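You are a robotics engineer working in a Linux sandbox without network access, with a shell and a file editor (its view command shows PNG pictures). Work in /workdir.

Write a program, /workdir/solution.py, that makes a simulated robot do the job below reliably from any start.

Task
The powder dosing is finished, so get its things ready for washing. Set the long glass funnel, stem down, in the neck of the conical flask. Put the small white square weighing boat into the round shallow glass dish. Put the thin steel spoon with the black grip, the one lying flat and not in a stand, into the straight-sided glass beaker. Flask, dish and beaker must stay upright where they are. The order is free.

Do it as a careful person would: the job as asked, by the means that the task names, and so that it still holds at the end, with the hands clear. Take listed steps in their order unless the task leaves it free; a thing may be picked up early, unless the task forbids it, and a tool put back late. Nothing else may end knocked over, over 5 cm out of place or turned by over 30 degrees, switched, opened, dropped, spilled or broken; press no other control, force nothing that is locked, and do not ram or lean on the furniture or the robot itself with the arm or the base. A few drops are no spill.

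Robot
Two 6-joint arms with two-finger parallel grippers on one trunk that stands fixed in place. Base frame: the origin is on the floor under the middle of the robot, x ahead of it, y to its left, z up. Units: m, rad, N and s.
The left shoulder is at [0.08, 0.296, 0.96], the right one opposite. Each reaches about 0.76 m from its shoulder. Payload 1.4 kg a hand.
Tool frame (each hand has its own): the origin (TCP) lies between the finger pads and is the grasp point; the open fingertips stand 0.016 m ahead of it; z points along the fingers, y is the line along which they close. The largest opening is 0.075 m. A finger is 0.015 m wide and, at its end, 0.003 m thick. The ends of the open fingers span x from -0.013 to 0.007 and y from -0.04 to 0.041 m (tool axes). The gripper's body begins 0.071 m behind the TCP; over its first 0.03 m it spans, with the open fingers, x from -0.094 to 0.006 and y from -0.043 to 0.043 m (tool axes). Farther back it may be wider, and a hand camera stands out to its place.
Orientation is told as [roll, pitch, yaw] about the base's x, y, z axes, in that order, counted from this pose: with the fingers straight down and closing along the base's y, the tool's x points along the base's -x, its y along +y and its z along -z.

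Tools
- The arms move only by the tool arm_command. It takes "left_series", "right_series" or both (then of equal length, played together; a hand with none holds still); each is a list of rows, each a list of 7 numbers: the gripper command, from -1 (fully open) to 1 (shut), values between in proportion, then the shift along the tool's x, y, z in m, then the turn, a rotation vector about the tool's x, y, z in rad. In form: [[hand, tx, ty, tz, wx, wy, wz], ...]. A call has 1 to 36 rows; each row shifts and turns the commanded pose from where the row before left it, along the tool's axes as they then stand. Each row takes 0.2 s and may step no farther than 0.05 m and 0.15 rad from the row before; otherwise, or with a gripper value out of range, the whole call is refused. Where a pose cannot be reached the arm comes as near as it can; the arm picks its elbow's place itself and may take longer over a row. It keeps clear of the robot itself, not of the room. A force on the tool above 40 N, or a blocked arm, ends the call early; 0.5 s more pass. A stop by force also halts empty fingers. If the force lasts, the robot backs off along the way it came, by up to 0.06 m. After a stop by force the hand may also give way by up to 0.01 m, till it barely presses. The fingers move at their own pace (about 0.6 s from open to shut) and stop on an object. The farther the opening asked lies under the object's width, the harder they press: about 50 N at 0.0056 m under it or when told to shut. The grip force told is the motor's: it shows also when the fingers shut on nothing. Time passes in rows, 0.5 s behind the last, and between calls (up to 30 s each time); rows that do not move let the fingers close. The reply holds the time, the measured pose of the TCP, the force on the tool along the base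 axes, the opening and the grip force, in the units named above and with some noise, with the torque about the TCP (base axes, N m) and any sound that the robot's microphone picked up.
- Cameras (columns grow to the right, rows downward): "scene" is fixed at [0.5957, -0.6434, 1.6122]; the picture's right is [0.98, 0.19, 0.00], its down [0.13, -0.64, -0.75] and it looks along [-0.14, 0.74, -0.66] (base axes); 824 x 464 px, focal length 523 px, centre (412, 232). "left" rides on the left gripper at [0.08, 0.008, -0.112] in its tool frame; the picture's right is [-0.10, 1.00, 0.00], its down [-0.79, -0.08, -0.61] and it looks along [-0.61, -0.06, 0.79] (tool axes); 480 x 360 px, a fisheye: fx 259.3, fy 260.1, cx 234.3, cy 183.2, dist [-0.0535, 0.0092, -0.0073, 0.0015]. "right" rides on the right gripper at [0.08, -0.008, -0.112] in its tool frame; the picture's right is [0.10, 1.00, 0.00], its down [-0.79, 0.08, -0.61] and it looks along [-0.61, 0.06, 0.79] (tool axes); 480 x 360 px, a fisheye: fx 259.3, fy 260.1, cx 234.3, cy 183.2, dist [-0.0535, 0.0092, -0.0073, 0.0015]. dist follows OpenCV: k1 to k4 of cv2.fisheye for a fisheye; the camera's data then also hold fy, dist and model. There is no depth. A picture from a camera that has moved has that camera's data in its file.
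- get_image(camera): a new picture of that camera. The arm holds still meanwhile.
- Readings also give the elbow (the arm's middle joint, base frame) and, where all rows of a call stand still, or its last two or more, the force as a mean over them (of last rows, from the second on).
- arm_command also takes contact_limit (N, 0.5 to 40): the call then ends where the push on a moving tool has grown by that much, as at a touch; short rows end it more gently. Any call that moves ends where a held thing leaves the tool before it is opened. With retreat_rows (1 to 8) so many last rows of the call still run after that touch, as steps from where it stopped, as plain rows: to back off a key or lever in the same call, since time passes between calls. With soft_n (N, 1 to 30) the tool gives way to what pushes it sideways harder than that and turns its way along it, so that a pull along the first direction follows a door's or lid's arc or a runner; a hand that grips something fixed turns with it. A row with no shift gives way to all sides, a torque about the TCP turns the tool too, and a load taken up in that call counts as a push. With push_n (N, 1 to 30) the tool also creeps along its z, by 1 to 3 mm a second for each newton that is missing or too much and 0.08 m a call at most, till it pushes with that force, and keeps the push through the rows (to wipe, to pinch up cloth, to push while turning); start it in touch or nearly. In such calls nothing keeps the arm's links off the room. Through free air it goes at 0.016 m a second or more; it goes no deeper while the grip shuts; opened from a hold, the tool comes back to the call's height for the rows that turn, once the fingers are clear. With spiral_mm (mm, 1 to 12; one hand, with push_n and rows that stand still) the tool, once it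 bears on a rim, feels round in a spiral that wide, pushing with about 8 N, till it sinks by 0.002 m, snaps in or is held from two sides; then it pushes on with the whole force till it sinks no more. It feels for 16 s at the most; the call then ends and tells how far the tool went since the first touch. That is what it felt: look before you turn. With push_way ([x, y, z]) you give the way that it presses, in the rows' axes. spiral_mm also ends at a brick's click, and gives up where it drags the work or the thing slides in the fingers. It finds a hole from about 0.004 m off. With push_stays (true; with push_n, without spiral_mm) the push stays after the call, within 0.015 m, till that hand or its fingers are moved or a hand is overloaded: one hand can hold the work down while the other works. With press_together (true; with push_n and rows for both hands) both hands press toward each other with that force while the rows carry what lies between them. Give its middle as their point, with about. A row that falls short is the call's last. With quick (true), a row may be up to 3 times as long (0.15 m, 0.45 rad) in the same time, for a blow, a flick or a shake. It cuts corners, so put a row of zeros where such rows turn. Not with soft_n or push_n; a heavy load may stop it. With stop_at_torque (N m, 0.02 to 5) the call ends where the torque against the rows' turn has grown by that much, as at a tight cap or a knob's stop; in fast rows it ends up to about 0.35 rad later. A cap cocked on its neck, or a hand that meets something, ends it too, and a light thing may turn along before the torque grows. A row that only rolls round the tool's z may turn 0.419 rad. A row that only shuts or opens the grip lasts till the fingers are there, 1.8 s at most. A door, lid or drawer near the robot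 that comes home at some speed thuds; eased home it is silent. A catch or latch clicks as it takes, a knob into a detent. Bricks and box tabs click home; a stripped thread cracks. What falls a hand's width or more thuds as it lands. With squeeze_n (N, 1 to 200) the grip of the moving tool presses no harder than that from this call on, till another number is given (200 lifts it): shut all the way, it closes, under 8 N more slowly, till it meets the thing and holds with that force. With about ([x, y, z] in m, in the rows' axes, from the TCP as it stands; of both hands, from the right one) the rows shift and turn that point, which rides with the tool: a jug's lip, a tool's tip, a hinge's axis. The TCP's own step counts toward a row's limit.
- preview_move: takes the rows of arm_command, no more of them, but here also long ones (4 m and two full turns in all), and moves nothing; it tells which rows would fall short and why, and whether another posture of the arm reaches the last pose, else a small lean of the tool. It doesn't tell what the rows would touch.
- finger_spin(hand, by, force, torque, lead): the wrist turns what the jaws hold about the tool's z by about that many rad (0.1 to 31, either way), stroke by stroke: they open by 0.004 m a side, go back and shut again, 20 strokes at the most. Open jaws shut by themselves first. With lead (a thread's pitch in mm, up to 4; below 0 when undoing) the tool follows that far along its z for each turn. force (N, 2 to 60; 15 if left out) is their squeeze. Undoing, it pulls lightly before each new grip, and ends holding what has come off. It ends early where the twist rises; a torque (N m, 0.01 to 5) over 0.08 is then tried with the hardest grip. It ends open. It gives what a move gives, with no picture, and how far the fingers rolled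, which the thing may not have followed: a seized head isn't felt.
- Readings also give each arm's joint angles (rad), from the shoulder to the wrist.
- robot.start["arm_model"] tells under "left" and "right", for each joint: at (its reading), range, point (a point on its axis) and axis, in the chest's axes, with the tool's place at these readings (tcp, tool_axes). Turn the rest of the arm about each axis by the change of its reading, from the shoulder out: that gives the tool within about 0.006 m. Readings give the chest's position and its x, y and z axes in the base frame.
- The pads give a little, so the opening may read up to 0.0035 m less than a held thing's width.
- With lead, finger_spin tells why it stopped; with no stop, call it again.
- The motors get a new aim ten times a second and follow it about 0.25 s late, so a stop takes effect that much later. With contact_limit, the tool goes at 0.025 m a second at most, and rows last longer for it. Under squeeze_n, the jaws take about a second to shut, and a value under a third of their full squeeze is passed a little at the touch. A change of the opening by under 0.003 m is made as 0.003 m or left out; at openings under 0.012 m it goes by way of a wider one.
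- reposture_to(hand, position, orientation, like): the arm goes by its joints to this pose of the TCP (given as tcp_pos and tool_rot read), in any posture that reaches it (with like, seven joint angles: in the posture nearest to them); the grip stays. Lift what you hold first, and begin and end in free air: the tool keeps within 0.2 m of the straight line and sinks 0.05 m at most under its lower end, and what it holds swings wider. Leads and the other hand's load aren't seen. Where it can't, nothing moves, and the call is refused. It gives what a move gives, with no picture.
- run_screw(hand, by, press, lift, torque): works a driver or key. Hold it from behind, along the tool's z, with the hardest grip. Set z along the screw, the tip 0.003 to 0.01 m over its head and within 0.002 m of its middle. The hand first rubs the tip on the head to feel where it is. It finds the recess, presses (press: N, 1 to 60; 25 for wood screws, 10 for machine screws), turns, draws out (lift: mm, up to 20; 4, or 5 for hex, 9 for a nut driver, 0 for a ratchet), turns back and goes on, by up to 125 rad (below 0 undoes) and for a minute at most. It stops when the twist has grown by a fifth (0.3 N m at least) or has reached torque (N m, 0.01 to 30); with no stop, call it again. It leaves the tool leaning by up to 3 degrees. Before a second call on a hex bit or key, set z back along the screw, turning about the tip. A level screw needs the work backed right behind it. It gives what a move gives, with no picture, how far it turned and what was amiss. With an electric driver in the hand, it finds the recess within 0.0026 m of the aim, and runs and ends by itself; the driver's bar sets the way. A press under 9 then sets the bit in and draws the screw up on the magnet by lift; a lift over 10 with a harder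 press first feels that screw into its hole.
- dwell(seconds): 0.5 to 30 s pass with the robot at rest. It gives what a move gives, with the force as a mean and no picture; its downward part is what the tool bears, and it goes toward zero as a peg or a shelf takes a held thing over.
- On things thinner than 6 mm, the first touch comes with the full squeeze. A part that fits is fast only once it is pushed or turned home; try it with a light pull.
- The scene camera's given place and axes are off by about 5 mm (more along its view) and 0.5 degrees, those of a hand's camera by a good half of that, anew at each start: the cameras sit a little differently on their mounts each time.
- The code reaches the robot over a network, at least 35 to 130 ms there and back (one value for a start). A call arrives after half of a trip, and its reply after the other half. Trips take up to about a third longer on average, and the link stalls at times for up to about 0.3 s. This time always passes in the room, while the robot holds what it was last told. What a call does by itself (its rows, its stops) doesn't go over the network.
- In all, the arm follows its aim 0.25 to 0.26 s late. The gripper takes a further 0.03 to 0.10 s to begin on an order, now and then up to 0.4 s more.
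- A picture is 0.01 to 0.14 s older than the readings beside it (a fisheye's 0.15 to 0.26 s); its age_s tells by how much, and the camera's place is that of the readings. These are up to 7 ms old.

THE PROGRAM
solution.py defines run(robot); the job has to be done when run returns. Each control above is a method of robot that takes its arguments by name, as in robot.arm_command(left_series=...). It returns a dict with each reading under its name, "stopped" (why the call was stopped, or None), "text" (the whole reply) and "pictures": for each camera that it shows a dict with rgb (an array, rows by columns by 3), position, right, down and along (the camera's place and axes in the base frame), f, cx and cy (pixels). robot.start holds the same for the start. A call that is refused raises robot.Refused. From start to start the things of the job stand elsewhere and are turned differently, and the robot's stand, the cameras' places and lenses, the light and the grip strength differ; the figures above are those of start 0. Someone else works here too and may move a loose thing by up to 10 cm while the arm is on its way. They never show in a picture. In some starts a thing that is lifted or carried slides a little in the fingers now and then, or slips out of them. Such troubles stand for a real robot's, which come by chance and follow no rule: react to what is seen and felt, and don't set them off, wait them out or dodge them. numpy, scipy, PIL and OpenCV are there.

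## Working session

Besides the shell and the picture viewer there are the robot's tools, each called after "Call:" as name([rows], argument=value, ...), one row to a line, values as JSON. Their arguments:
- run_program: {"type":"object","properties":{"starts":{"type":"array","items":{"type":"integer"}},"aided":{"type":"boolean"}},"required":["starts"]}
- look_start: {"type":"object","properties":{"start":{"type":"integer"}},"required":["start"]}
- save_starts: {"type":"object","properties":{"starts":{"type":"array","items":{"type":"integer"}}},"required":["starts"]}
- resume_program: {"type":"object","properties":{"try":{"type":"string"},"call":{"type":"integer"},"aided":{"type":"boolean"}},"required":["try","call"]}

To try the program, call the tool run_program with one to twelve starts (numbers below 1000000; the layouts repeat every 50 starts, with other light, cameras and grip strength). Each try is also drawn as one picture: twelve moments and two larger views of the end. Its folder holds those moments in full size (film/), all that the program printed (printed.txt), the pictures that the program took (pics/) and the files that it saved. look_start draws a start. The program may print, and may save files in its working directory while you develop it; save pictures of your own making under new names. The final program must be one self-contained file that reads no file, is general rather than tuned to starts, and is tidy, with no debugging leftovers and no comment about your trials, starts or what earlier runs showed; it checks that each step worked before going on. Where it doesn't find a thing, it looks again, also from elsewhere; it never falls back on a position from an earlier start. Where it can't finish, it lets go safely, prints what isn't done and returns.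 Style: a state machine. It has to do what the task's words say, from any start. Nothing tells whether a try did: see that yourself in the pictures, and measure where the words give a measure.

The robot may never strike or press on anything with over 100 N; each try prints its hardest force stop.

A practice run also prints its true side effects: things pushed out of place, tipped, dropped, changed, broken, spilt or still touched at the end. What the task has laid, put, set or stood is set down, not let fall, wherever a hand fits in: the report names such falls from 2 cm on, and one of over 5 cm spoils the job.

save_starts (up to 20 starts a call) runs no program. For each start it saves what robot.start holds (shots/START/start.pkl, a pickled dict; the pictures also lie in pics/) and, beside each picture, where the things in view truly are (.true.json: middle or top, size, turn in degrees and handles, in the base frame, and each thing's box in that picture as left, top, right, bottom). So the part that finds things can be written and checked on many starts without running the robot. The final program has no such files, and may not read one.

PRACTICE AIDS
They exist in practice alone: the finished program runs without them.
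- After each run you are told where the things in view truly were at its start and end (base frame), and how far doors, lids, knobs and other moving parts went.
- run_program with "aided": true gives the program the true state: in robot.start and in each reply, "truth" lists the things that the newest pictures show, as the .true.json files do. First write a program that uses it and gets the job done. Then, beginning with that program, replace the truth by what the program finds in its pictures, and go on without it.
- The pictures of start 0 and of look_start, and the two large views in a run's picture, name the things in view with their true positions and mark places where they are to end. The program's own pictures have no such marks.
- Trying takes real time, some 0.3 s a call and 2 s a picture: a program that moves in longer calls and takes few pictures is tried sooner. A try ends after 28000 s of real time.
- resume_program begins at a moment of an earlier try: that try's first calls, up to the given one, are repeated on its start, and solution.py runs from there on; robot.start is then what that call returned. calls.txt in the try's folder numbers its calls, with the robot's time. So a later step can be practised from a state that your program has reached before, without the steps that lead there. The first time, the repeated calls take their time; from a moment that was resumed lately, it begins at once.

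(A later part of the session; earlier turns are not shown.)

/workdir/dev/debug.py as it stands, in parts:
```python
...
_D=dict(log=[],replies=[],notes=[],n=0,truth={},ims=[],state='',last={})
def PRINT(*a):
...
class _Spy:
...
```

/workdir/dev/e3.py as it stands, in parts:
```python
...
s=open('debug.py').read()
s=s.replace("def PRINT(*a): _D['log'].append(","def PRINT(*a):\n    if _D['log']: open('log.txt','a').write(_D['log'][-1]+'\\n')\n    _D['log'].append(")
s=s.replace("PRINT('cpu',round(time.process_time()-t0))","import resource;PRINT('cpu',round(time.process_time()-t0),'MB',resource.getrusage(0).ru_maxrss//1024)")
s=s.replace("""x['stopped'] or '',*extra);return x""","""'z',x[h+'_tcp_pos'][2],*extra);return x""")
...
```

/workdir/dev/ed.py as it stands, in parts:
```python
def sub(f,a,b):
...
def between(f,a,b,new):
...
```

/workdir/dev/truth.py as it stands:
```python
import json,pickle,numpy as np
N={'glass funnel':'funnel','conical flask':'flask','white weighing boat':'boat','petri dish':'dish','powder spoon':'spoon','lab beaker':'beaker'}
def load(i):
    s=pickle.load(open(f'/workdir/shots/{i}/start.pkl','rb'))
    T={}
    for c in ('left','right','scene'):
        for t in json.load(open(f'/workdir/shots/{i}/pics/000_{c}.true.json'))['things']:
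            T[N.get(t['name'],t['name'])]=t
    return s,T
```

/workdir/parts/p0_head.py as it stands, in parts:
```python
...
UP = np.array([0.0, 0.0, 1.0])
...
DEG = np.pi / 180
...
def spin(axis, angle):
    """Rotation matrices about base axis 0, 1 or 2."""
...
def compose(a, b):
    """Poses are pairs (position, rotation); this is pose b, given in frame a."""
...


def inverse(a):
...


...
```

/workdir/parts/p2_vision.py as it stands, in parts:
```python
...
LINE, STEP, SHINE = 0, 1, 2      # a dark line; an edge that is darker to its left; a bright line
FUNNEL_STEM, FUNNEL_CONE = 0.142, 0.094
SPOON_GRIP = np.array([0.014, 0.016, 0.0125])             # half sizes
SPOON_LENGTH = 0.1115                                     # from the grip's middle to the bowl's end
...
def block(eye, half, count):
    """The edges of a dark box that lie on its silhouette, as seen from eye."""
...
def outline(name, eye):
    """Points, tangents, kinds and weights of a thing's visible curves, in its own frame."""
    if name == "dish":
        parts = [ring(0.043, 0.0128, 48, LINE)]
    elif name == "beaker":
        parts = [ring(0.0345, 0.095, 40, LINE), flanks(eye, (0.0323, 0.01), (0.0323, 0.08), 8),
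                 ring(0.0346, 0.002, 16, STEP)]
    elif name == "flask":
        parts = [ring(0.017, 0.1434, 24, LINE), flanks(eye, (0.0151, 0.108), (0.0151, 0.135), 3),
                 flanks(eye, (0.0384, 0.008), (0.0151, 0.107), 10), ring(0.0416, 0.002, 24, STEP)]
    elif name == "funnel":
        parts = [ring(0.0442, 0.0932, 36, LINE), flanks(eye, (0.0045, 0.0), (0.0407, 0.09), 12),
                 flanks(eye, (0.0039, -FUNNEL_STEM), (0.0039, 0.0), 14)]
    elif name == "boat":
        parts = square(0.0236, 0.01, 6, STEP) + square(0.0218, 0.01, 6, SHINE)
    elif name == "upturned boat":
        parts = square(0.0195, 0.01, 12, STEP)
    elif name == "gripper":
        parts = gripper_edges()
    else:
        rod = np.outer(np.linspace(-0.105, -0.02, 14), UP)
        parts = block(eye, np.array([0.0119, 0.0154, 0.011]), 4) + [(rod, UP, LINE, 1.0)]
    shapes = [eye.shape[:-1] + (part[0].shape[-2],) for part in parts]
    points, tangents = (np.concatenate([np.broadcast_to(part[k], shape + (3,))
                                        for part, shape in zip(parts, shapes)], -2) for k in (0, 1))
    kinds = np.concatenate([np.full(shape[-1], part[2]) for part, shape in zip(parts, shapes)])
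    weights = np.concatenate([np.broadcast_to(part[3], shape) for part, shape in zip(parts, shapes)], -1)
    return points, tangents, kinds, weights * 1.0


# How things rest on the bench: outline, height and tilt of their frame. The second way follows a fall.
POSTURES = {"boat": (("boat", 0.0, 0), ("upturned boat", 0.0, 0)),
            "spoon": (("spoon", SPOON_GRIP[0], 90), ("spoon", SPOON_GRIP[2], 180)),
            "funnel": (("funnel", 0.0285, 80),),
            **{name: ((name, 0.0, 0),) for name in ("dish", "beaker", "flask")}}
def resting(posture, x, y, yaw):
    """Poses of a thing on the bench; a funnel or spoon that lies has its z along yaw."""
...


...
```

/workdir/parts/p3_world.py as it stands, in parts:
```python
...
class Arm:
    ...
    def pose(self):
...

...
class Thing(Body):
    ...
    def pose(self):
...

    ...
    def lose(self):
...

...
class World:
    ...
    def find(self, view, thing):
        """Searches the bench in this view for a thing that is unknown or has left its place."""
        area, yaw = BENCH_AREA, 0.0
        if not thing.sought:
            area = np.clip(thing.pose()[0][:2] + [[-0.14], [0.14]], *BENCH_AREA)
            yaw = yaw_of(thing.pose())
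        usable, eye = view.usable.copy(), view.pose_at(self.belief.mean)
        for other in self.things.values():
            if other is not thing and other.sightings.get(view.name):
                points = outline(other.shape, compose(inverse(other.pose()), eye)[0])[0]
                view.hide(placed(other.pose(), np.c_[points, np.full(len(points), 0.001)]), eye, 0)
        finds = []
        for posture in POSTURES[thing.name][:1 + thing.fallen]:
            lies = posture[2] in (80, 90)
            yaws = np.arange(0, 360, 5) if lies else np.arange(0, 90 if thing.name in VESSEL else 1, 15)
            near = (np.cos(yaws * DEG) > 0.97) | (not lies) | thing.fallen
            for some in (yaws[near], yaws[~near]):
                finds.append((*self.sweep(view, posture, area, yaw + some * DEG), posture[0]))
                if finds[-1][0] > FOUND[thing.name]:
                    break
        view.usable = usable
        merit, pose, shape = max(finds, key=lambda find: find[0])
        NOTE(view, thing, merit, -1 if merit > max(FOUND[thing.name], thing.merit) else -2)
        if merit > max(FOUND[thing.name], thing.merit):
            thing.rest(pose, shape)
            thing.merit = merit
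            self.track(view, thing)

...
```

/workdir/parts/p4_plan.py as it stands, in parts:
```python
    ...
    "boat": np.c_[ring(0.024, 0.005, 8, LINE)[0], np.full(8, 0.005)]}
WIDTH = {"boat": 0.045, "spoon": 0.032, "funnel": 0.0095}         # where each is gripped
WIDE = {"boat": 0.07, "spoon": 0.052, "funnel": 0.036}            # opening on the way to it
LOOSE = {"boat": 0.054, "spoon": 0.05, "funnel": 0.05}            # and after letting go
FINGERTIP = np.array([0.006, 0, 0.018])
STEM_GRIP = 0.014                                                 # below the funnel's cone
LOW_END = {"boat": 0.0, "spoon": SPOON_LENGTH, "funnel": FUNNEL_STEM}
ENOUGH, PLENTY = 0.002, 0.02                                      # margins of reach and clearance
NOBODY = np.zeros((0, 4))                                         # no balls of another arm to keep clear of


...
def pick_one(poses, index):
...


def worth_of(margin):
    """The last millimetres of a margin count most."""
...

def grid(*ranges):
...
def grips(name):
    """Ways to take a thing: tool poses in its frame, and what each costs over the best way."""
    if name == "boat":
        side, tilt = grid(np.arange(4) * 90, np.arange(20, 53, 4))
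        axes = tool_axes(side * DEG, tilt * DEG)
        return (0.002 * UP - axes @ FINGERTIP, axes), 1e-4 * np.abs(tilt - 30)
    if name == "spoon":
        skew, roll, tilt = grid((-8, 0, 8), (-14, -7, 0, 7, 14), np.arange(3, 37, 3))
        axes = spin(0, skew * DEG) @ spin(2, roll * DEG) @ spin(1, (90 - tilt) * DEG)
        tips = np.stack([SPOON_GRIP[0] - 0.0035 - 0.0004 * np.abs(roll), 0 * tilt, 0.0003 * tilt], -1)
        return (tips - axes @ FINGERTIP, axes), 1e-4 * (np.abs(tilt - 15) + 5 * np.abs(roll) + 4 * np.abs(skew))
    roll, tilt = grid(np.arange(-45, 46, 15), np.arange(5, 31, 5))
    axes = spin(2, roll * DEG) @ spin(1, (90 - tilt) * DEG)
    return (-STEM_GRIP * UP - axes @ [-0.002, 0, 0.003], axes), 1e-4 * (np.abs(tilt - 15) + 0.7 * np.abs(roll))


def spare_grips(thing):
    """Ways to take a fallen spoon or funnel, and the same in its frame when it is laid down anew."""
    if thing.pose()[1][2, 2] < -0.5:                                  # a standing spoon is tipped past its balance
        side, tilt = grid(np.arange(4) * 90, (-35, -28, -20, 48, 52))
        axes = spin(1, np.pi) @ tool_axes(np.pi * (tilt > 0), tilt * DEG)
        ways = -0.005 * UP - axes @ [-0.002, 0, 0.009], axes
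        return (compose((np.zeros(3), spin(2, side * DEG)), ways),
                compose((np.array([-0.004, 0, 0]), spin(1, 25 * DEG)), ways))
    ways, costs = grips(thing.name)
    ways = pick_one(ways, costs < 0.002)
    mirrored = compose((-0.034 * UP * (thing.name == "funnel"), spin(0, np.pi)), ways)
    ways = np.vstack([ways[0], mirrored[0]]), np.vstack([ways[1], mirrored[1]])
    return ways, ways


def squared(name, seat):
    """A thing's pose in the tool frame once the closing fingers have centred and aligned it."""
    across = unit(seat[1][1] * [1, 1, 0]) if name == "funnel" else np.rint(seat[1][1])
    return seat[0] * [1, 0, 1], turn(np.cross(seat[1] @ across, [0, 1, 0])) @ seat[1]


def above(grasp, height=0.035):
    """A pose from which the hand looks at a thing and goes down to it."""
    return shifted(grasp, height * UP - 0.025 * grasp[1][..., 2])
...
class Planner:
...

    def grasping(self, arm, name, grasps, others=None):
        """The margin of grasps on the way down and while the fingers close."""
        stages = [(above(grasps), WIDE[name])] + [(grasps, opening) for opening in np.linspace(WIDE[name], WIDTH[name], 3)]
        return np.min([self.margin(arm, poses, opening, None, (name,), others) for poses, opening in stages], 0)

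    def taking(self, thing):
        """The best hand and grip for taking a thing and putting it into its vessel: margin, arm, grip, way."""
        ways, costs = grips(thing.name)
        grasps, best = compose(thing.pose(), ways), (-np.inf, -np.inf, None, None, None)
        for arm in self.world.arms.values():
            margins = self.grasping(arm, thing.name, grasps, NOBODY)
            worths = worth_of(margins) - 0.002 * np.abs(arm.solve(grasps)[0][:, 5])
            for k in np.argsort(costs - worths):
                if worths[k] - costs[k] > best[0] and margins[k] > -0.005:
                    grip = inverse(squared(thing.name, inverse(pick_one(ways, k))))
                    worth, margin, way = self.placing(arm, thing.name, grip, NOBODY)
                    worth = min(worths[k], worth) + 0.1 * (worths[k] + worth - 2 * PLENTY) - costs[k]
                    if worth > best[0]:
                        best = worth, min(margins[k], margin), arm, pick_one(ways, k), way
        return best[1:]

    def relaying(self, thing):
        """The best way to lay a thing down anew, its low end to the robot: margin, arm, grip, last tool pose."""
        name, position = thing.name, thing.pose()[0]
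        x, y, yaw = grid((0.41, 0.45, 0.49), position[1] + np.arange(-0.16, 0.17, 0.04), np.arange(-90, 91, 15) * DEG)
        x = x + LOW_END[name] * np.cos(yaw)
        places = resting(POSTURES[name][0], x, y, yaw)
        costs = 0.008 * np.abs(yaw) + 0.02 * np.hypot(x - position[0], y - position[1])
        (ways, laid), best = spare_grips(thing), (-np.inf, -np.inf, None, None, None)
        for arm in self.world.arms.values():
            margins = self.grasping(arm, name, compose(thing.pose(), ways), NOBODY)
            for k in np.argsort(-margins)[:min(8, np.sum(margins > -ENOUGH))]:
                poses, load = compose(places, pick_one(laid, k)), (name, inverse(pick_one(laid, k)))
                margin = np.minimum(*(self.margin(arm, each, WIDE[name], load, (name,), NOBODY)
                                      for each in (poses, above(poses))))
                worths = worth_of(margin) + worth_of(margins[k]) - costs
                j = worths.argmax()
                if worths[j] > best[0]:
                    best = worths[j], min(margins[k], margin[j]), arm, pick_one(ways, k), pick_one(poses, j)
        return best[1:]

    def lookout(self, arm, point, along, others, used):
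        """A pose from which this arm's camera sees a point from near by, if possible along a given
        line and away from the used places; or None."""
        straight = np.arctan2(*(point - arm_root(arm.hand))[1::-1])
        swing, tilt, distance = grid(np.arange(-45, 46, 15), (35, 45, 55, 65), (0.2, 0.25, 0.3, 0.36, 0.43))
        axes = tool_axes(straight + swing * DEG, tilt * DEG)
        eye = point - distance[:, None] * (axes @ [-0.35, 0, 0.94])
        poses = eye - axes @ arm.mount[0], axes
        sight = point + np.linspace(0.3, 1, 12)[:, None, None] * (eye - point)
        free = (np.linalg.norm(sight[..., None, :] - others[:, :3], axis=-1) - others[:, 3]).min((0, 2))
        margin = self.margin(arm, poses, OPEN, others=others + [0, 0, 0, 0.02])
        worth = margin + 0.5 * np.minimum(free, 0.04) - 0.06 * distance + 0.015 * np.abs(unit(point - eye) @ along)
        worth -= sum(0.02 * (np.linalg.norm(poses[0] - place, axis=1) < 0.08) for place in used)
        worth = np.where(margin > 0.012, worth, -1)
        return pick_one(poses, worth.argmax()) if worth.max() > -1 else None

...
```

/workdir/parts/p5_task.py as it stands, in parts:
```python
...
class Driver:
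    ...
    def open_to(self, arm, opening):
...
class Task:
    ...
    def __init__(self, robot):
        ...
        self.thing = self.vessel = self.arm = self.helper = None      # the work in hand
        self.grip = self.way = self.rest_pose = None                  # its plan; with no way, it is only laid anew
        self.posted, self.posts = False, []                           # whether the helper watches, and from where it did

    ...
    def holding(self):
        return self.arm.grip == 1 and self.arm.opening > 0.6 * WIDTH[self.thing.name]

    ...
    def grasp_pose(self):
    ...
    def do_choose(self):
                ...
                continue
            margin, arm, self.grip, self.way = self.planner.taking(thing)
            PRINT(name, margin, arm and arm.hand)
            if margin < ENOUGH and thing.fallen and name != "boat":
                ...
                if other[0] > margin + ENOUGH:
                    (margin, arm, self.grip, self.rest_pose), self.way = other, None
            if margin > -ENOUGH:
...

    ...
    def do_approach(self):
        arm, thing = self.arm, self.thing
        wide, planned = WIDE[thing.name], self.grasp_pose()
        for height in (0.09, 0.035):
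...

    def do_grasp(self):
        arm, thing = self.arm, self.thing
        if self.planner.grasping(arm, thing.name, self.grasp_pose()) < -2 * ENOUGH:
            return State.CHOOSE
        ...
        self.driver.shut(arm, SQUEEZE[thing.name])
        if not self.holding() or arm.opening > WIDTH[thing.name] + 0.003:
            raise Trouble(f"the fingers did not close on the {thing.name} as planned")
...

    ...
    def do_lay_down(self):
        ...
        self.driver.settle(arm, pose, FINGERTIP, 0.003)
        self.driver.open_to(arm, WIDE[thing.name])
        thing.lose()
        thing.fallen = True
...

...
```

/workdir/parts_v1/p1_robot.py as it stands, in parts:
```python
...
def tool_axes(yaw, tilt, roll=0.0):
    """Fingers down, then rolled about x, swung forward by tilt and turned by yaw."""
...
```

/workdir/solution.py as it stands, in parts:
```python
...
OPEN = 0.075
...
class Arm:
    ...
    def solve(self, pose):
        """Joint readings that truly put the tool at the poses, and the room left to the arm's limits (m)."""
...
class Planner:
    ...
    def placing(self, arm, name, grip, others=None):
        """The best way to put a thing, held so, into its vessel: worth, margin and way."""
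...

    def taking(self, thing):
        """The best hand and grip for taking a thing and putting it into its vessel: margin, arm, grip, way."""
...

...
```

```bash
cd /workdir; cat dev/debug.py; cat dev/build.sh; cat dev/ed.py; cat dev/lg.sh; cat dev/sm.py; cat dev/sh.py; ls dev; ls; ls runs 2>/dev/null | tail -30
```

```text
# ================= development only =================
import pickle,time
np.set_printoptions(precision=4,suppress=True,linewidth=200)
_TN={'glass funnel':'funnel','conical flask':'flask','white weighing boat':'boat','petri dish':'dish','powder spoon':'spoon','lab beaker':'beaker'}
_D=dict(log=[],replies=[],notes=[],n=0,truth={},ims=[],state='',last={})
def PRINT(*a):
    if _D['log']: open('log.txt','a').write(_D['log'][-1]+'\n')
    _D['log'].append(' '.join(str(np.round(x,4)) if isinstance(x,float) else str(x).replace('\n','') for x in a))
def NOTE(v,t,m,s): _D['notes'].append(f'{t.name[:3]} {m:.2f}'+('' if s>.9 else ' NOTFOUND' if s<-1.5 else ' FOUND' if s<0 else f'({s:.1f})'))
def STEP_NOTE(task,state): _D['state']=state.name;PRINT('==',state.name,'call',len(_D['replies']))
def _true_pose(name,t):
    c=np.array(t['centre'])
    if name in('funnel','spoon'):
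        R=spin(2,np.radians(t['yaw']+180))@spin(1,np.radians(t['tilt']));return c+R[:,2]*(FUNNEL_STEM-.118 if name=='funnel' else SPOON_LENGTH-.062),R
    return c-UP*t['size'][2]/2,spin(2,np.radians(t['yaw']))
def SHOW(W,view,views):
    for t,v in views.items():
        if isinstance(t.holder,Arm) and t.name!='boat': view=v
    x=W.belief.mean;im=cv2.cvtColor((255*(view.gray/255)**.8).astype('u1'),cv2.COLOR_GRAY2BGR)
    im[...,0]=np.where(view.usable>0,im[...,0],np.minimum(im[...,0].astype(int)+50,255));im=cv2.resize(im,None,fx=2,fy=2,interpolation=cv2.INTER_CUBIC)
    for t in W.things.values():
        if not t.known: continue
        px,an,la,w,_=view.trace(t.shape,compose(inverse(view.pose_at(x)),t.pose()))
        for p,ww in zip(px,w):
            if ww>0 and abs(p).max()<3000: cv2.circle(im,(int((p[0]+.5)*8-2),int((p[1]+.5)*8-2)),6,(0,0,255) if t.sightings.get(view.name) else (0,200,200),-1,cv2.LINE_AA,2)
    cv2.putText(im,f"{_D['n']} {_D['state']} {view.name}",(8,30),0,1,(0,160,0),2)
    cv2.imwrite(f"v{_D['n']:03d}.jpg",im,[1,80])
    e=[];T=_D['truth'];_D['last'].update(T);L=_D['last']
    for n,t in W.things.items():
        if n in VESSEL and n in T and t.known and isinstance(t.holder,Arm) and VESSEL[n] in L:
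            tp=_true_pose(n,T[n]);tv=_true_pose(VESSEL[n],L[VESSEL[n]])[0];p=t.pose();v=W.things[VESSEL[n]].pose()[0]
            z=p[1][:,2];tl=np.radians(T[n]['tilt']);z=unit(z*[1,1,0])*np.sin(tl)+UP*np.cos(tl)
            true=np.array(T[n]['centre'])-z*{'funnel':.118,'spoon':.062,'boat':.005}[n]-tv;bel=p[0]-LOW_END[n]*p[1][:,2]-v
            e.append(f"{n[:3]} tip{(true*1000).round(0)} err{((bel-true)*1000).round(0)} tilt {np.degrees(np.arccos(min(1,p[1][2,2]))):.0f}/{T[n]['tilt']}")
    PRINT(f"v{_D['n']}",view.name,*_D['notes'],'|',*e);_D['n']+=1;_D['notes'].clear()
class _Spy:
    def __init__(s,r): s.r,s.start,s.Refused=r,r.start,r.Refused
    def get_image(s,**k):
        x=s.r.get_image(**k);_D['truth']={_TN.get(t['name']):t for t in x.get('truth',[])}
        _D['replies'].append(('get_image',k,{a:({c:{f:(cv2.imencode('.png',v)[1] if f=='rgb' else v) for f,v in p.items()} for c,p in b.items()} if a=='pictures' else b) for a,b in x.items()}));return x
    def arm_command(s,**k):
        x=s.r.arm_command(**k);_D['replies'].append(('arm_command',k,x));h='left' if 'left_series' in k else 'right';rows=np.array(k[h+'_series'])
        extra=[l for l in x['text'].split('\n') if not l.startswith(('t:','left_','right_','chest','left joints','right joints'))]
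        PRINT('  ',h[0],len(rows),'d%.1f'%(1000*np.linalg.norm(rows[:,1:4].sum(0))),'t',x['t'],'o',x[h+'_opening'],x[h+'_finger_force'],'z',x[h+'_tcp_pos'][2],*extra);return x
_settle,_glide=Driver.settle,Driver.glide
def _s(self,arm,pose,point=np.zeros(3),*a,**k):
    _settle(self,arm,pose,point,*a,**k);PRINT('   settled',(1000*self.miss(arm,pose,point)).round(1))
def _g(self,arm,pose,*a,**k):
    _glide(self,arm,pose,*a,**k);_D['log'][-1]+=' miss '+str((twist_between(pose,arm.pose())*spread(1000,1/DEG)).round(1))
Driver.settle,Driver.glide=_s,_g
_run=run
def run(robot):
    t0=time.process_time()
    try: _run(_Spy(robot))
    finally:
        import resource;PRINT('cpu',round(time.process_time()-t0),'MB',resource.getrusage(0).ru_maxrss//1024)
        open('log.txt','w').write('\n'.join(_D['log'])+'\n');pickle.dump((dict(robot.start),_D['replies']),open('log.pkl','wb'))
#!/bin/bash
cd /workdir; if [ "$1" = final ]; then cat parts/p*.py > solution.py; else cat parts/p*.py dev/debug.py > solution.py; fi; python -m py_compile solution.py && rm -rf __pycache__
def sub(f,a,b):
    f='/workdir/parts/'+{0:'p0_head',1:'p1_robot',2:'p2_vision',3:'p3_world',4:'p4_plan',5:'p5_task'}[f]+'.py'
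    s=open(f).read(); assert s.count(a)==1,(f,a,s.count(a)); open(f,'w').write(s.replace(a,b))
def between(f,a,b,new):
    f='/workdir/parts/'+{0:'p0_head',1:'p1_robot',2:'p2_vision',3:'p3_world',4:'p4_plan',5:'p5_task'}[f]+'.py'
    s=open(f).read(); assert s.count(a)==1,(f,a,s.count(a)); i=s.index(a);j=s.index(b,i+1); open(f,'w').write(s[:i]+new+s[j:])
#!/bin/bash
# lg.sh RUN from to [all]: compact log
f=$(ls -d /workdir/runs/$1 | tail -1)/log.txt
if [ "$4" = all ]; then sed -n "$2,$3p" $f | sed -E 's/ F \[[^]]*\]//; s/ +/ /g' | cut -c1-${W:-150}; else grep -n '' $f | sed -n "$2,$3p" | grep -vE '^[0-9]+:   [lr] ' | sed -E 's/ +/ /g' | cut -c1-${W:-150}; fi
"""summary of runs: python sm.py PREFIX"""
import sys,glob,re,numpy as np
for d in sorted(glob.glob(f'/workdir/runs/{sys.argv[1]}*'),key=lambda d:int(d.split('start')[1])):
    L=open(d+'/log.txt').read().split('\n');out=[];st=''
    for l in L:
        if l.startswith('=='): st=l.split()[1]; 
        m=re.search(r'(spo|fun|boa) tip\[(.*?)\] err\[(.*?)\] tilt (\S+)',l)
        if m and st=='ALIGN': last=m
        if l.startswith('== LOWER'):
            try: out.append(f"{last[1]} tip{[int(float(x)) for x in last[2].split()]} err{[int(float(x)) for x in last[3].split()]} {last[4]}".replace(', ',','))
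            except Exception: pass
    print(d.split('/')[-1][4:],' | '.join(out),'| T',sum(l.startswith('TROUBLE') for l in L),'C',sum(l.startswith('== CARRY') for l in L))
import sys,glob;from mont import mont
d=glob.glob(f'/workdir/runs/{sys.argv[1]}')[-1]
import cv2
ims=[cv2.imread(f'{d}/v{int(k):03d}.jpg') for k in sys.argv[3:]];c=int(sys.argv[2]);w=1500//c
mont([cv2.resize(i,(w,int(i.shape[0]*w/i.shape[1])),interpolation=cv2.INTER_AREA) for i in ims],'/workdir/dev/z.png',cols=c)
a0.txt
a1.txt
armerr.pkl
build.sh
debug.py
e1.py
e2.py
e3.py
e4.py
e5.py
e6.py
e7.py
ed.py
held.pkl
k0.py
kin.py
lg.sh
lib.py
m0.png
m1.png
mont.py
ov0.py
replay.py
scenecal.pkl
sh.py
sm.py
t1.py
t10.py
t11.py
t12.py
t13.py
t14.py
t15.py
t16.py
t2.py
t20.py
t21.py
t22.py
t23.py
t24.py
t25.py
t26.py
t27.py
t28.py
t29.py
t3.py
t30.py
t31.py
t32.py
t4.py
t5.py
t6.py
t7.py
t8.py
t9.py
truth.py
z.png
z0.png
z2.png
z8.png
dev
parts
parts_v1
pics
runs
shots
solution.py
start0
003_start0
004_start0
004_start7
004_start8
005_start8
006_start0
006_start1
006_start2
006_start3
006_start4
006_start5
007_start0
007_start13
007_start17
007_start2
007_start5
007_start9
008_start0
008_start2
008_start25
008_start5
008_start9
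009_start0
009_start13
009_start17
009_start25
009_start5
009_start9
```

```bash
cd /workdir; cat dev/t24.py; cat dev/replay.py; cat dev/lib.py
```

```text
import lib,sys
from lib import *
class R: pass
rng=np.random.default_rng(1)
for i in (0,3,9,13,17,25):
    R.start,T=load(i);W=World(R);P=Planner(W)
    for n,t in W.things.items(): t.rest(true_pose(n,T[n]),n)
    for n,post,yaw in (('spoon',1,20),('spoon',1,50),('spoon',0,180),('spoon',0,130),('spoon',0,90),('funnel',0,180),('funnel',0,-120)):
        t=W.things[n];old=t.pose();t0=time.time()
        c=old[0]-(.05*old[1][:,2] if yaw>100 or yaw<-100 else 0)
        t.rest(resting(POSTURES[n][post],c[0],c[1],yaw*DEG),n)
        m=P.taking(t)[0];r=P.relaying(t);s=f'{i} {n} {post} {yaw}: direct {m*1000:.0f} relay {r[0]*1000:.0f}'
        if r[1]:
            q=compose(r[3],inverse(r[2]));z=q[1][:,2];y=np.arctan2(z[1],z[0])
            t.rest(resting(POSTURES[n][0],q[0][0],q[0][1],y),n)
            s+=f' {r[1].hand} to {q[0].round(3)} yaw {y/DEG:.0f} tilt {np.degrees(np.arccos(z[2])):.0f} then {P.taking(t)[0]*1000:.0f}'
        print(s,round(time.time()-t0),flush=True);t.rest(old,n)
R.start,T=load(0);W=World(R);P=Planner(W)
for n,t in W.things.items(): t.rest(true_pose(n,T[n]),n)
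t=W.things['funnel'];old=t.pose();t.rest(resting(POSTURES['funnel'][0],old[0][0]-.05,old[0][1],np.pi),'funnel')
w,l=spare_grips(t);g=compose(t.pose(),w)
for a in W.arms.values(): print(a.solve(g)[1].round(3), P.grasping(a,'funnel',g,NOBODY).round(3))
t=W.things['spoon'];t.rest(resting(POSTURES['spoon'][1],.55,-.1,0),'spoon');w,l=spare_grips(t);print(w[1][:,:,2][::4],w[1][:,:,0][::4],w[0][::4])
"""replay(run, hook): runs a try's own solution.py on its recorded replies; hook(G,W,view,n,state) after each picture"""
import glob,pickle,cv2,numpy as np,os
class End(BaseException): pass
def replay(name,hook,upto=10**9,src=None):
    d=sorted(glob.glob(f'/workdir/runs/{name}'))[-1];start,rep=pickle.load(open(d+'/log.pkl','rb'))
    G={};exec(compile(src or open(d+'/solution.py').read(),'sol','exec'),G);it=iter(rep)
    class R:
        class Refused(Exception): pass
        def nxt(s,kind):
            k,a,x=next(it)
            if k!=kind: print('diverged');raise End
            return x
        def get_image(s,**k):
            x=s.nxt('get_image')
            for p in x['pictures'].values(): p['rgb']=cv2.imdecode(p['rgb'],1)
            return x
        def arm_command(s,**k): return s.nxt('arm_command')
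    R.start=start;D=G['_D']
    def show(W,view,views):
        hook(G,W,view,D['n'],D['state']);D['n']+=1
        if D['n']>upto: raise End
    G['SHOW']=show
    try: G['_run'](G['_Spy'](R()))
    except (End,StopIteration): pass
    return G
import glob,pickle,json,time
for _f in sorted(glob.glob('/workdir/parts/p*.py')): exec(compile(open(_f).read(),_f,'exec'))
from truth import load,N as TN
from mont import mont
np.set_printoptions(precision=4,suppress=True,linewidth=170)
def true_pose(name,t):
    c=np.array(t['centre'])
    if name=='funnel':
        a=np.radians(t['yaw']+180);R=spin(2,a)@spin(1,np.radians(t['tilt']));return c+R[:,2]*(FUNNEL_STEM-.118),R
    if name=='spoon':
        a=np.radians(t['yaw']+180);R=spin(2,a)@spin(1,np.radians(t['tilt']));return c+R[:,2]*(SPOON_LENGTH-.062),R
    if name=='beaker': c=c-.002*np.array([np.cos(np.radians(t['yaw'])),np.sin(np.radians(t['yaw'])),0])
    return resting(POSTURES[name][0],c[0],c[1],np.radians(t["yaw"]))
def tdict(lst): return {TN.get(t['name'],t['name']):t for t in lst}
def draw(view,things,state,z=2,gain=1.0):
    g=view.gray
    im=cv2.resize(np.clip((g-np.median(g[g>100]))*gain+190 if gain!=1 else g,0,255).astype('u1'),None,fx=z,fy=z,interpolation=cv2.INTER_CUBIC);im=cv2.cvtColor(im,cv2.COLOR_GRAY2BGR)
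    im[...,0]=np.where(cv2.resize(view.usable,None,fx=z,fy=z,interpolation=cv2.INTER_NEAREST)>0,im[...,0],np.minimum(im[...,0].astype(int)+60,255))
    for t in things:
        px,an,la,w,_=view.trace(t.name,compose(inverse(view.pose_at(state)),t.pose_at(state)))
        us=view.usable[view.cell(px)]
        for p,ww,l,u in zip(px,w,la,us):
            if ww>0 and abs(p).max()<3000: cv2.circle(im,(int((p[0]+.5)*z*4-2),int((p[1]+.5)*z*4-2)),4,[(0,0,255),(0,200,0),(0,200,0),(255,0,0)][l//12] if u else (0,200,200),-1,cv2.LINE_AA,2)
    return im
def free_body(B,name,pose,L):
    sl=B.claim(6);return Body(name,sl,lambda x:twisted(pose,x[...,sl]*L))
def search(B,slots,pairs,n=3000,rng=np.random.default_rng(0),keep=False):
    best=None
    X=B.draws(slots,n,rng)
    sc=sum(v.match(t.name,t.pose_at(X),v.pose_at(X),2,2)[0] for v,t in pairs)-.003*(X[:,slots]**2).sum(1)
    for k in np.argsort(-sc)[:5]:
        x,c=B.fit(pairs,X[k]);s=sum(v.match(t.name,t.pose_at(x),v.pose_at(x))[0] for v,t in pairs)
        if best is None or s>best[0]: best=s,x
    return best
import kin
def rpose(r,h): return np.array(r[h+'_tcp_pos']),Rotation.from_euler('xyz',r[h+'_tool_rot']).as_matrix()@kin.DOWN

def runlog(name):
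    d=sorted(glob.glob(f'/workdir/runs/{name}'))[-1];start,rep=pickle.load(open(d+'/log.pkl','rb'))
    for kind,k,x in rep:
        if kind=='get_image':
            for p in x['pictures'].values(): p['rgb']=cv2.imdecode(p['rgb'],1)
    return start,rep
```

```bash
cd /workdir/dev; cp -r ../parts ../parts_v2; cat > /tmp/e.py <<'EOF'
from ed import *
sub(2,'''        parts = block(eye, np.array([0.0119, 0.0154, 0.011]), 4) + [(rod, UP, LINE, 1.0)]''',
'''        half = [0.0119, 0.0154, 0.011] if name == "spoon" else [0.0154, 0.0119, 0.011]
        parts = block(eye, np.array(half), 4) + [(rod, UP, LINE, 1.0)]''')
sub(2,'''The second way follows a fall.''','''All but the first follow a fall.''')
sub(2,'''(("spoon", SPOON_GRIP[0], 90), ("spoon", SPOON_GRIP[2], 180)),''','''(("spoon", SPOON_GRIP[0], 90), ("spoon on edge", SPOON_GRIP[1], 90), ("spoon", SPOON_GRIP[2], 180)),''')
sub(2,'''        if name == "spoon":
            grip =''','''        if "spoon" in name:
            grip =''')
sub(3,'''POSTURES[thing.name][:1 + thing.fallen]:''','''POSTURES[thing.name][:None if thing.fallen else 1]:''')
sub(4,'''WIDTH = {"boat": 0.045, "spoon": 0.032, "funnel": 0.0095}         # where each is gripped
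WIDE = {"boat": 0.07, "spoon": 0.052, "funnel": 0.036}            # opening on the way to it
LOOSE = {"boat": 0.054, "spoon": 0.05, "funnel": 0.05}            # and after letting go
FINGERTIP = np.array([0.006, 0, 0.018])
STEM_GRIP = 0.014                                                 # below the funnel's cone
LOW_END = {"boat": 0.0, "spoon": SPOON_LENGTH, "funnel": FUNNEL_STEM}
ENOUGH, PLENTY = 0.002, 0.02                                      # margins of reach and clearance
NOBODY = np.zeros((0, 4))                                         # no balls of another arm to keep clear of
''','''WIDTH = {"boat": 0.045, "spoon": 0.032, "rod": 0.0014, "funnel": 0.0095}    # of the parts that are gripped
WIDE = {"boat": 0.07, "spoon": 0.052, "rod": 0.022, "funnel": 0.036}        # opening on the way to them
LOOSE = {"boat": 0.054, "spoon": 0.05, "funnel": 0.05}                      # and after letting go
FINGERTIP = np.array([0.006, 0, 0.018])
STEM_GRIP = 0.014                             # below the funnel's cone
LOW_END = {"boat": 0.0, "spoon": SPOON_LENGTH, "funnel": FUNNEL_STEM}
ENOUGH, PLENTY = 0.002, 0.02                  # margins of reach and clearance
NOBODY = np.zeros((0, 4))                     # no balls of another arm to keep clear of
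''')
between(4,'def spare_grips(thing):','def squared(','''def spare_grips(thing):
    """Ways to take a fallen spoon or funnel only to lay it down anew: for each part that can be
    gripped, tool poses in the thing's frame as it is taken and as it is laid down."""
    def from_both_ends(ways, *places):
        ways = [compose((z * UP, spin(0, flip)), ways) for z in places for flip in (0, np.pi)]
        return (tuple(np.concatenate(each) for each in zip(*ways)),) * 2

    if thing.pose()[1][2, 2] < -0.5:                                  # a standing spoon is tipped past its balance
        side, tilt = grid(np.arange(4) * 90, (-35, -28, -20, 48, 52))
        axes = spin(1, np.pi) @ tool_axes(np.pi * (tilt > 0), tilt * DEG)
        ways = -0.005 * UP - axes @ [-0.002, 0, 0.009], axes
        return {"spoon": (compose((np.zeros(3), spin(2, side * DEG)), ways),
                          compose((np.array([-0.004, 0, 0]), spin(1, 25 * DEG)), ways))}
    roll, tilt = grid(np.arange(-30, 31, 15), np.linspace(6, 30 if thing.name == "funnel" else 45, 4))
    axes = spin(2, roll * DEG) @ spin(1, (90 - tilt) * DEG)
    if thing.name == "funnel":
        return {"funnel": from_both_ends((-axes @ [-0.002, 0, 0.004], axes), -0.017, -0.032, -0.047)}
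    ways, costs = grips("spoon")
    return {"spoon": from_both_ends(pick_one(ways, costs < 0.002), 0.0),
            "rod": from_both_ends((-axes @ [-0.002, 0, 0.01], axes), -0.04, -0.06, -0.08)}


''')
between(4,'    def grasping(self','    def taking(','''    def grasping(self, arm, name, part, grasps, others=None):
        """The margin of grasps on the way down and while the fingers close."""
        stages = [(above(grasps), WIDE[part])] + [(grasps, opening) for opening in np.linspace(WIDE[part], WIDTH[part], 3)]
        return np.min([self.margin(arm, poses, opening, None, (name,), others) for poses, opening in stages], 0)

''')
sub(4,'self.grasping(arm, thing.name, grasps, NOBODY)','self.grasping(arm, thing.name, thing.name, grasps, NOBODY)')
between(4,'    def relaying(self','    def lookout(','''    def relaying(self, thing):
        """The best way to lay a thing down anew, its low end to the robot: margin, arm, part, grip, last tool pose."""
        name, position = thing.name, thing.pose()[0]
        x, y, yaw = grid((0.41, 0.45, 0.49), position[1] + np.arange(-0.16, 0.17, 0.04), np.arange(-90, 91, 15) * DEG)
        x = x + LOW_END[name] * np.cos(yaw)
        places = resting(POSTURES[name][0], x, y, yaw)
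        costs = 0.008 * np.abs(yaw) + 0.02 * np.hypot(x - position[0], y - position[1])
        best = -np.inf, -np.inf, None, None, None, None
        for arm, (part, (ways, laid)) in itertools.product(self.world.arms.values(), spare_grips(thing).items()):
            margins = self.grasping(arm, name, part, compose(thing.pose(), ways), NOBODY)
            awkward = 0.03 * np.abs(ways[1][:, 0, 1]) + 0.1 * np.abs(ways[0][:, 2])      # rolled, or far from its weight
            for k in np.argsort(awkward - worth_of(margins))[:min(8, np.sum(margins > -ENOUGH))]:
                poses, load = compose(places, pick_one(laid, k)), (name, inverse(pick_one(laid, k)))
                margin = np.minimum(*(self.margin(arm, each, WIDE[part], load, (name,), NOBODY)
                                      for each in (poses, above(poses))))
                worths = worth_of(margin) + worth_of(margins[k]) - costs - awkward[k]
                j = worths.argmax()
                if worths[j] > best[0]:
                    best = worths[j], min(margins[k], margin[j]), arm, part, pick_one(ways, k), pick_one(poses, j)
        return best[1:]

''')
sub(5,'''        self.grip = self.way = self.rest_pose = None                  # its plan;''','''        self.part = self.grip = self.way = self.rest_pose = None      # its plan;''')
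sub(5,'self.arm.opening > 0.6 * WIDTH[self.thing.name]','self.arm.opening > 0.6 * WIDTH[self.part]')
sub(5,'''            margin, arm, self.grip, self.way = self.planner.taking(thing)
''','''            (margin, arm, self.grip, self.way), self.part = self.planner.taking(thing), name
''')
sub(5,'(margin, arm, self.grip, self.rest_pose), self.way = other, None','(margin, arm, self.part, self.grip, self.rest_pose), self.way = other, None')
sub(5,'wide, planned = WIDE[thing.name]','wide, planned = WIDE[self.part]')
sub(5,'self.planner.grasping(arm, thing.name, self.grasp_pose())','self.planner.grasping(arm, thing.name, self.part, self.grasp_pose())')
sub(5,'arm.opening > WIDTH[thing.name] + 0.003','arm.opening > WIDTH[self.part] + 0.003')
sub(5,'''        self.driver.open_to(arm, WIDE[thing.name])
        thing.lose()''','''        self.driver.open_to(arm, WIDE[self.part])
        thing.lose()''')
sub(5,'''            self.driver.open_to(arm, WIDE[thing.name])
            if arm.pose()''','''            self.driver.open_to(arm, WIDE[self.part])
            if arm.pose()''')
EOF
python /tmp/e.py
sed -i "s/r=P.relaying(t);/r=P.relaying(t);part=r[2];r=(r[0],r[1],r[3],r[4]);/; s/{r\[1\].hand} to/{r[1].hand} {part} to/; s/('spoon',1,20),('spoon',1,50)/('spoon',2,20),('spoon',0,-80)/" t24.py; head -17 t24.py > t24b.py; python t24b.py; grep -n "truth\|spoon" ../runs/009_start9/printed.txt | head
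```

```text
2:Could not take hold of the thing: the spoon is not between the fingers
3:Could not take hold of the thing: the fingers did not close on the spoon as planned
5:NOT DONE: the spoon has not been seen in the beaker.Traceback (most recent call last):
  File "/tmp/e.py", line 1, in <module>
    from ed import *
ModuleNotFoundError: No module named 'ed'
Traceback (most recent call last):
  File "/workdir/dev/t24b.py", line 11, in <module>
    t.rest(resting(POSTURES[n][post],c[0],c[1],yaw*DEG),n)
                   ~~~~~~~~~~~^^^^^^
IndexError: tuple index out of range
```

```bash
cd /workdir/dev; export PYTHONPATH=/workdir/dev; python /tmp/e.py && python t24b.py
```

```text
Traceback (most recent call last):
  File "/workdir/dev/t24b.py", line 1, in <module>
    import lib,sys
  File "/workdir/dev/lib.py", line 2, in <module>
    for _f in sorted(glob.glob('/workdir/parts/p*.py')): exec(compile(open(_f).read(),_f,'exec'))
                                                         ~~~~^^^^^^^^^^^^^^^^^^^^^^^^^^^^^^^^^^^^
  File "/workdir/parts/p0_head.py", line 11, in <module>
    import cv2
ModuleNotFoundError: No module named 'cv2'
```

```bash
cd /workdir/dev; echo $PYTHONPATH; python t24b.py
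```

```text
0 spoon 2 20: direct -inf relay 20 right spoon to [ 0.489 -0.179  0.928] yaw -45 tilt 115 then 19 0
0 spoon 0 -80: direct -inf relay 18 left rod to [ 0.562 -0.019  0.924] yaw 0 tilt 90 then 6 0
0 spoon 0 180: direct -inf relay 20 right spoon to [ 0.49  -0.1    0.924] yaw -90 tilt 90 then 19 0
0 spoon 0 130: direct 19 relay 18 right rod to [ 0.507 -0.18   0.924] yaw 30 tilt 90 then 20 0
0 spoon 0 90: direct 11 relay 15 right rod to [ 0.522 -0.219  0.924] yaw -0 tilt 90 then 5 0
0 funnel 0 180: direct -inf relay 13 left funnel to [0.41  0.22  0.938] yaw -90 tilt 80 then 14 0
0 funnel 0 -120: direct 14 relay 13 left funnel to [0.51  0.1   0.938] yaw -45 tilt 80 then 14 0
3 spoon 2 20: direct -inf relay 14 right spoon to [ 0.506 -0.269  0.928] yaw -60 tilt 115 then 18 0
3 spoon 0 -80: direct 19 relay 1 right rod to [ 0.439 -0.149  0.924] yaw -75 tilt 90 then 20 0
3 spoon 0 180: direct -inf relay 20 right rod to [ 0.41  -0.15   0.924] yaw -90 tilt 90 then 19 0
3 spoon 0 130: direct 19 relay 20 right rod to [ 0.41  -0.15   0.924] yaw -90 tilt 90 then 19 0
3 spoon 0 90: direct 9 relay 18 right rod to [ 0.522 -0.189  0.924] yaw -0 tilt 90 then 18 1
3 funnel 0 180: direct -inf relay 20 left funnel to [0.45  0.21  0.938] yaw -90 tilt 80 then 17 0
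3 funnel 0 -120: direct 17 relay 20 left funnel to [0.51  0.13  0.938] yaw -45 tilt 80 then 15 0
9 spoon 2 20: direct -inf relay -inf 0
9 spoon 0 -80: direct 8 relay 4 right rod to [ 0.439 -0.249  0.924] yaw -75 tilt 90 then 18 0
9 spoon 0 180: direct -inf relay 20 right rod to [ 0.41  -0.25   0.924] yaw -90 tilt 90 then 20 0
9 spoon 0 130: direct 19 relay 19 right spoon to [ 0.41  -0.21   0.924] yaw -90 tilt 90 then 20 0
9 spoon 0 90: direct 2 relay 1 right rod to [ 0.489 -0.249  0.924] yaw 45 tilt 90 then 12 0
9 funnel 0 180: direct -inf relay 2 right funnel to [ 0.41  -0.13   0.938] yaw -90 tilt 80 then 17 0
9 funnel 0 -120: direct 15 relay 15 right funnel to [ 0.41  -0.13   0.938] yaw -90 tilt 80 then 17 0
13 spoon 2 20: direct -inf relay 20 right spoon to [ 0.489 -0.159  0.928] yaw -45 tilt 115 then 20 0
13 spoon 0 -80: direct 18 relay 17 right rod to [ 0.518 -0.199  0.924] yaw -15 tilt 90 then 20 0
13 spoon 0 180: direct -inf relay 20 right spoon to [ 0.45  -0.2    0.924] yaw -90 tilt 90 then 20 0
13 spoon 0 130: direct 19 relay 20 right spoon to [ 0.45  -0.2    0.924] yaw -90 tilt 90 then 20 0
13 spoon 0 90: direct 19 relay 18 right rod to [ 0.518 -0.279  0.924] yaw 15 tilt 90 then 18 0
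13 funnel 0 180: direct -inf relay -2 left funnel to [0.49  0.16  0.938] yaw -90 tilt 80 then -35 0
13 funnel 0 -120: direct -35 relay 19 left funnel to [0.547 0.04  0.938] yaw -15 tilt 80 then 15 0
17 spoon 2 20: direct -inf relay 20 right spoon to [ 0.489 -0.159  0.928] yaw -45 tilt 115 then 20 0
17 spoon 0 -80: direct 16 relay 10 right rod to [ 0.518 -0.199  0.924] yaw -15 tilt 90 then 16 1
17 spoon 0 180: direct -inf relay 20 right spoon to [ 0.45  -0.2    0.924] yaw -90 tilt 90 then 20 0
17 spoon 0 130: direct 19 relay 20 right spoon to [ 0.45  -0.2    0.924] yaw -90 tilt 90 then 20 0
17 spoon 0 90: direct 12 relay 18 right rod to [ 0.507 -0.199  0.924] yaw 30 tilt 90 then 20 0
17 funnel 0 180: direct -inf relay -4 left funnel to [0.49  0.16  0.938] yaw -90 tilt 80 then 8 0
17 funnel 0 -120: direct 15 relay 19 left funnel to [ 0.41  -0.08   0.938] yaw -90 tilt 80 then 15 0
25 spoon 2 20: direct -inf relay 9 left spoon to [0.41  0.061 0.928] yaw -90 tilt 115 then 19 0
25 spoon 0 -80: direct -inf relay 18 left rod to [ 0.562 -0.019  0.924] yaw 0 tilt 90 then 6 0
25 spoon 0 180: direct -inf relay 19 right rod to [ 0.41  -0.1    0.924] yaw -90 tilt 90 then 19 0
25 spoon 0 130: direct 19 relay 5 left rod to [0.439 0.02  0.924] yaw 75 tilt 90 then 17 0
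25 spoon 0 90: direct 4 relay 15 left rod to [ 0.489 -0.059  0.924] yaw 45 tilt 90 then 17 0
25 funnel 0 180: direct -inf relay 13 left funnel to [0.41  0.26  0.938] yaw -90 tilt 80 then 15 0
25 funnel 0 -120: direct 15 relay 20 left funnel to [0.41  0.26  0.938] yaw -90 tilt 80 then 15 0
```

```bash
cd /workdir/dev; cat > e_.py <<'EOF'
from ed import *
between(4,'    def taking(self','    def relaying(','''    def taking(self, name, pose):
        """The best hand and grip for taking a thing and putting it into its vessel: margin, arm, grip, way."""
        ways, costs = grips(name)
        grasps, best = compose(pose, ways), (-np.inf, -np.inf, None, None, None)
        for arm in self.world.arms.values():
            margins = self.grasping(arm, name, name, grasps, NOBODY)
            worths = worth_of(margins) - 0.002 * np.abs(arm.solve(grasps)[0][:, 5])
            for k in np.argsort(costs - worths):
                if worths[k] - costs[k] > best[0] and margins[k] > -0.005:
                    grip = inverse(squared(name, inverse(pick_one(ways, k))))
                    worth, margin, way = self.placing(arm, name, grip, NOBODY)
                    worth = min(worths[k], worth) + 0.1 * (worths[k] + worth - 2 * PLENTY) - costs[k]
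                    if worth > best[0]:
                        best = worth, min(margins[k], margin), arm, pick_one(ways, k), way
        return best[1:]

''')
sub(4,'''                j = worths.argmax()
                if worths[j] > best[0]:
                    best = worths[j], min(margins[k], margin[j]), arm, part, pick_one(ways, k), pick_one(poses, j)
''','''                for j in np.argsort(-worths)[:4]:
                    if worths[j] > best[0]:
                        worth = worths[j] + np.clip(self.taking(name, pick_one(places, j))[0] - 0.012, -0.02, 0)
                        if worth > best[0]:
                            best = worth, min(margins[k], margin[j]), arm, part, pick_one(ways, k), pick_one(poses, j)
''')
sub(5,'self.planner.taking(thing), name','self.planner.taking(name, thing.pose()), name')
EOF
python e_.py; sed -i 's/P.taking(t)/P.taking(n,t.pose())/g; s/round(time.time()-t0)/round(time.time()-t0,1)/' t24b.py; python t24b.py | grep -v 'direct [0-9][0-9]'
cat > drop.py <<'EOF'

# ---- practice only: lets things fall during their first carry, to exercise the recovery
DROPS=set(__DROPS__)
_ac=_Spy.arm_command
_sn=STEP_NOTE
def STEP_NOTE(task,state): _D['task']=task;_sn(task,state)
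def _dropping(s,**k):
    t=_D.get('task');h='left' if 'left_series' in k else 'right';rows=k[h+'_series']
    if _D['state']=='CARRY' and t.thing.name in DROPS and t.arm.hand==h and len(rows)>6:
        DROPS.discard(t.thing.name);rng=np.random.default_rng(int(abs(s.start['pictures']['scene']['position'][0])*1e5)+len(DROPS)+__SEED__)
        n=int(rng.integers(1,max(2,int(len(rows)*(.3 if t.thing.name=='boat' else .5)))));o=1-2*(WIDTH[t.thing.name]+.012)/OPEN
        rows=rows[:n]+[[o]+r[1:] for r in rows[n:n+2]]+[[o]+[0.]*6]*2+[[1.]+[0.]*6]*8
        PRINT('DROP',t.thing.name,n)
        x=_ac(s,**{h+'_series':rows});x['stopped']='dropped on purpose';return x
    return _ac(s,**k)
_Spy.arm_command=_dropping
EOF
cat > build.sh <<'EOF'
#!/bin/bash
# build.sh [final | drop "names" seed]
cd /workdir
if [ "$1" = final ]; then cat parts/p*.py > solution.py; else cat parts/p*.py dev/debug.py > solution.py; fi
if [ "$1" = drop ]; then sed "s/__DROPS__/'$2'.split()/; s/__SEED__/${3:-0}/" dev/drop.py >> solution.py; fi
python -m py_compile solution.py && rm -rf __pycache__
EOF
./build.sh drop "spoon funnel" 0
```

```text
0 spoon 2 20: direct -inf relay 20 right spoon to [ 0.489 -0.179  0.928] yaw -45 tilt 115 then 19 1.2
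0 spoon 0 -80: direct -inf relay 18 left rod to [ 0.522 -0.019  0.924] yaw 0 tilt 90 then 15 1.3
0 spoon 0 180: direct -inf relay 20 right spoon to [ 0.49  -0.1    0.924] yaw -90 tilt 90 then 19 0.4
0 funnel 0 180: direct -inf relay 13 left funnel to [0.41  0.22  0.938] yaw -90 tilt 80 then 14 0.2
3 spoon 2 20: direct -inf relay 14 right spoon to [ 0.506 -0.269  0.928] yaw -60 tilt 115 then 18 0.5
3 spoon 0 180: direct -inf relay 20 right rod to [ 0.41  -0.15   0.924] yaw -90 tilt 90 then 19 0.6
3 spoon 0 90: direct 9 relay 18 right rod to [ 0.522 -0.189  0.924] yaw -0 tilt 90 then 18 1.7
3 funnel 0 180: direct -inf relay 20 left funnel to [0.45  0.21  0.938] yaw -90 tilt 80 then 17 0.1
9 spoon 2 20: direct -inf relay -inf 0.0
9 spoon 0 -80: direct 8 relay 4 right rod to [ 0.439 -0.249  0.924] yaw -75 tilt 90 then 18 0.6
9 spoon 0 180: direct -inf relay 20 right rod to [ 0.41  -0.25   0.924] yaw -90 tilt 90 then 20 0.3
9 spoon 0 90: direct 2 relay 1 right rod to [ 0.466 -0.249  0.924] yaw 60 tilt 90 then 15 0.3
9 funnel 0 180: direct -inf relay 2 right funnel to [ 0.41  -0.13   0.938] yaw -90 tilt 80 then 17 0.5
13 spoon 2 20: direct -inf relay 20 right spoon to [ 0.489 -0.159  0.928] yaw -45 tilt 115 then 20 0.2
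13 spoon 0 180: direct -inf relay 20 right spoon to [ 0.45  -0.2    0.924] yaw -90 tilt 90 then 20 0.2
13 funnel 0 180: direct -inf relay -2 right funnel to [ 0.49  -0.16   0.938] yaw 90 tilt 80 then 15 0.3
13 funnel 0 -120: direct -35 relay 19 left funnel to [0.547 0.04  0.938] yaw -15 tilt 80 then 15 0.7
17 spoon 2 20: direct -inf relay 20 right spoon to [ 0.489 -0.159  0.928] yaw -45 tilt 115 then 20 0.2
17 spoon 0 180: direct -inf relay 20 right spoon to [ 0.45  -0.2    0.924] yaw -90 tilt 90 then 20 0.2
17 funnel 0 180: direct -inf relay -4 left funnel to [0.49  0.16  0.938] yaw -90 tilt 80 then 8 0.1
25 spoon 2 20: direct -inf relay 9 left spoon to [0.41  0.061 0.928] yaw -90 tilt 115 then 19 0.2
25 spoon 0 -80: direct -inf relay 18 left rod to [ 0.522 -0.019  0.924] yaw 0 tilt 90 then 15 1.2
25 spoon 0 180: direct -inf relay 19 right rod to [ 0.41  -0.1    0.924] yaw -90 tilt 90 then 19 1.1
25 spoon 0 90: direct 4 relay 15 left rod to [ 0.489 -0.059  0.924] yaw 45 tilt 90 then 17 0.7
25 funnel 0 180: direct -inf relay 13 left funnel to [0.41  0.26  0.938] yaw -90 tilt 80 then 15 0.2
```

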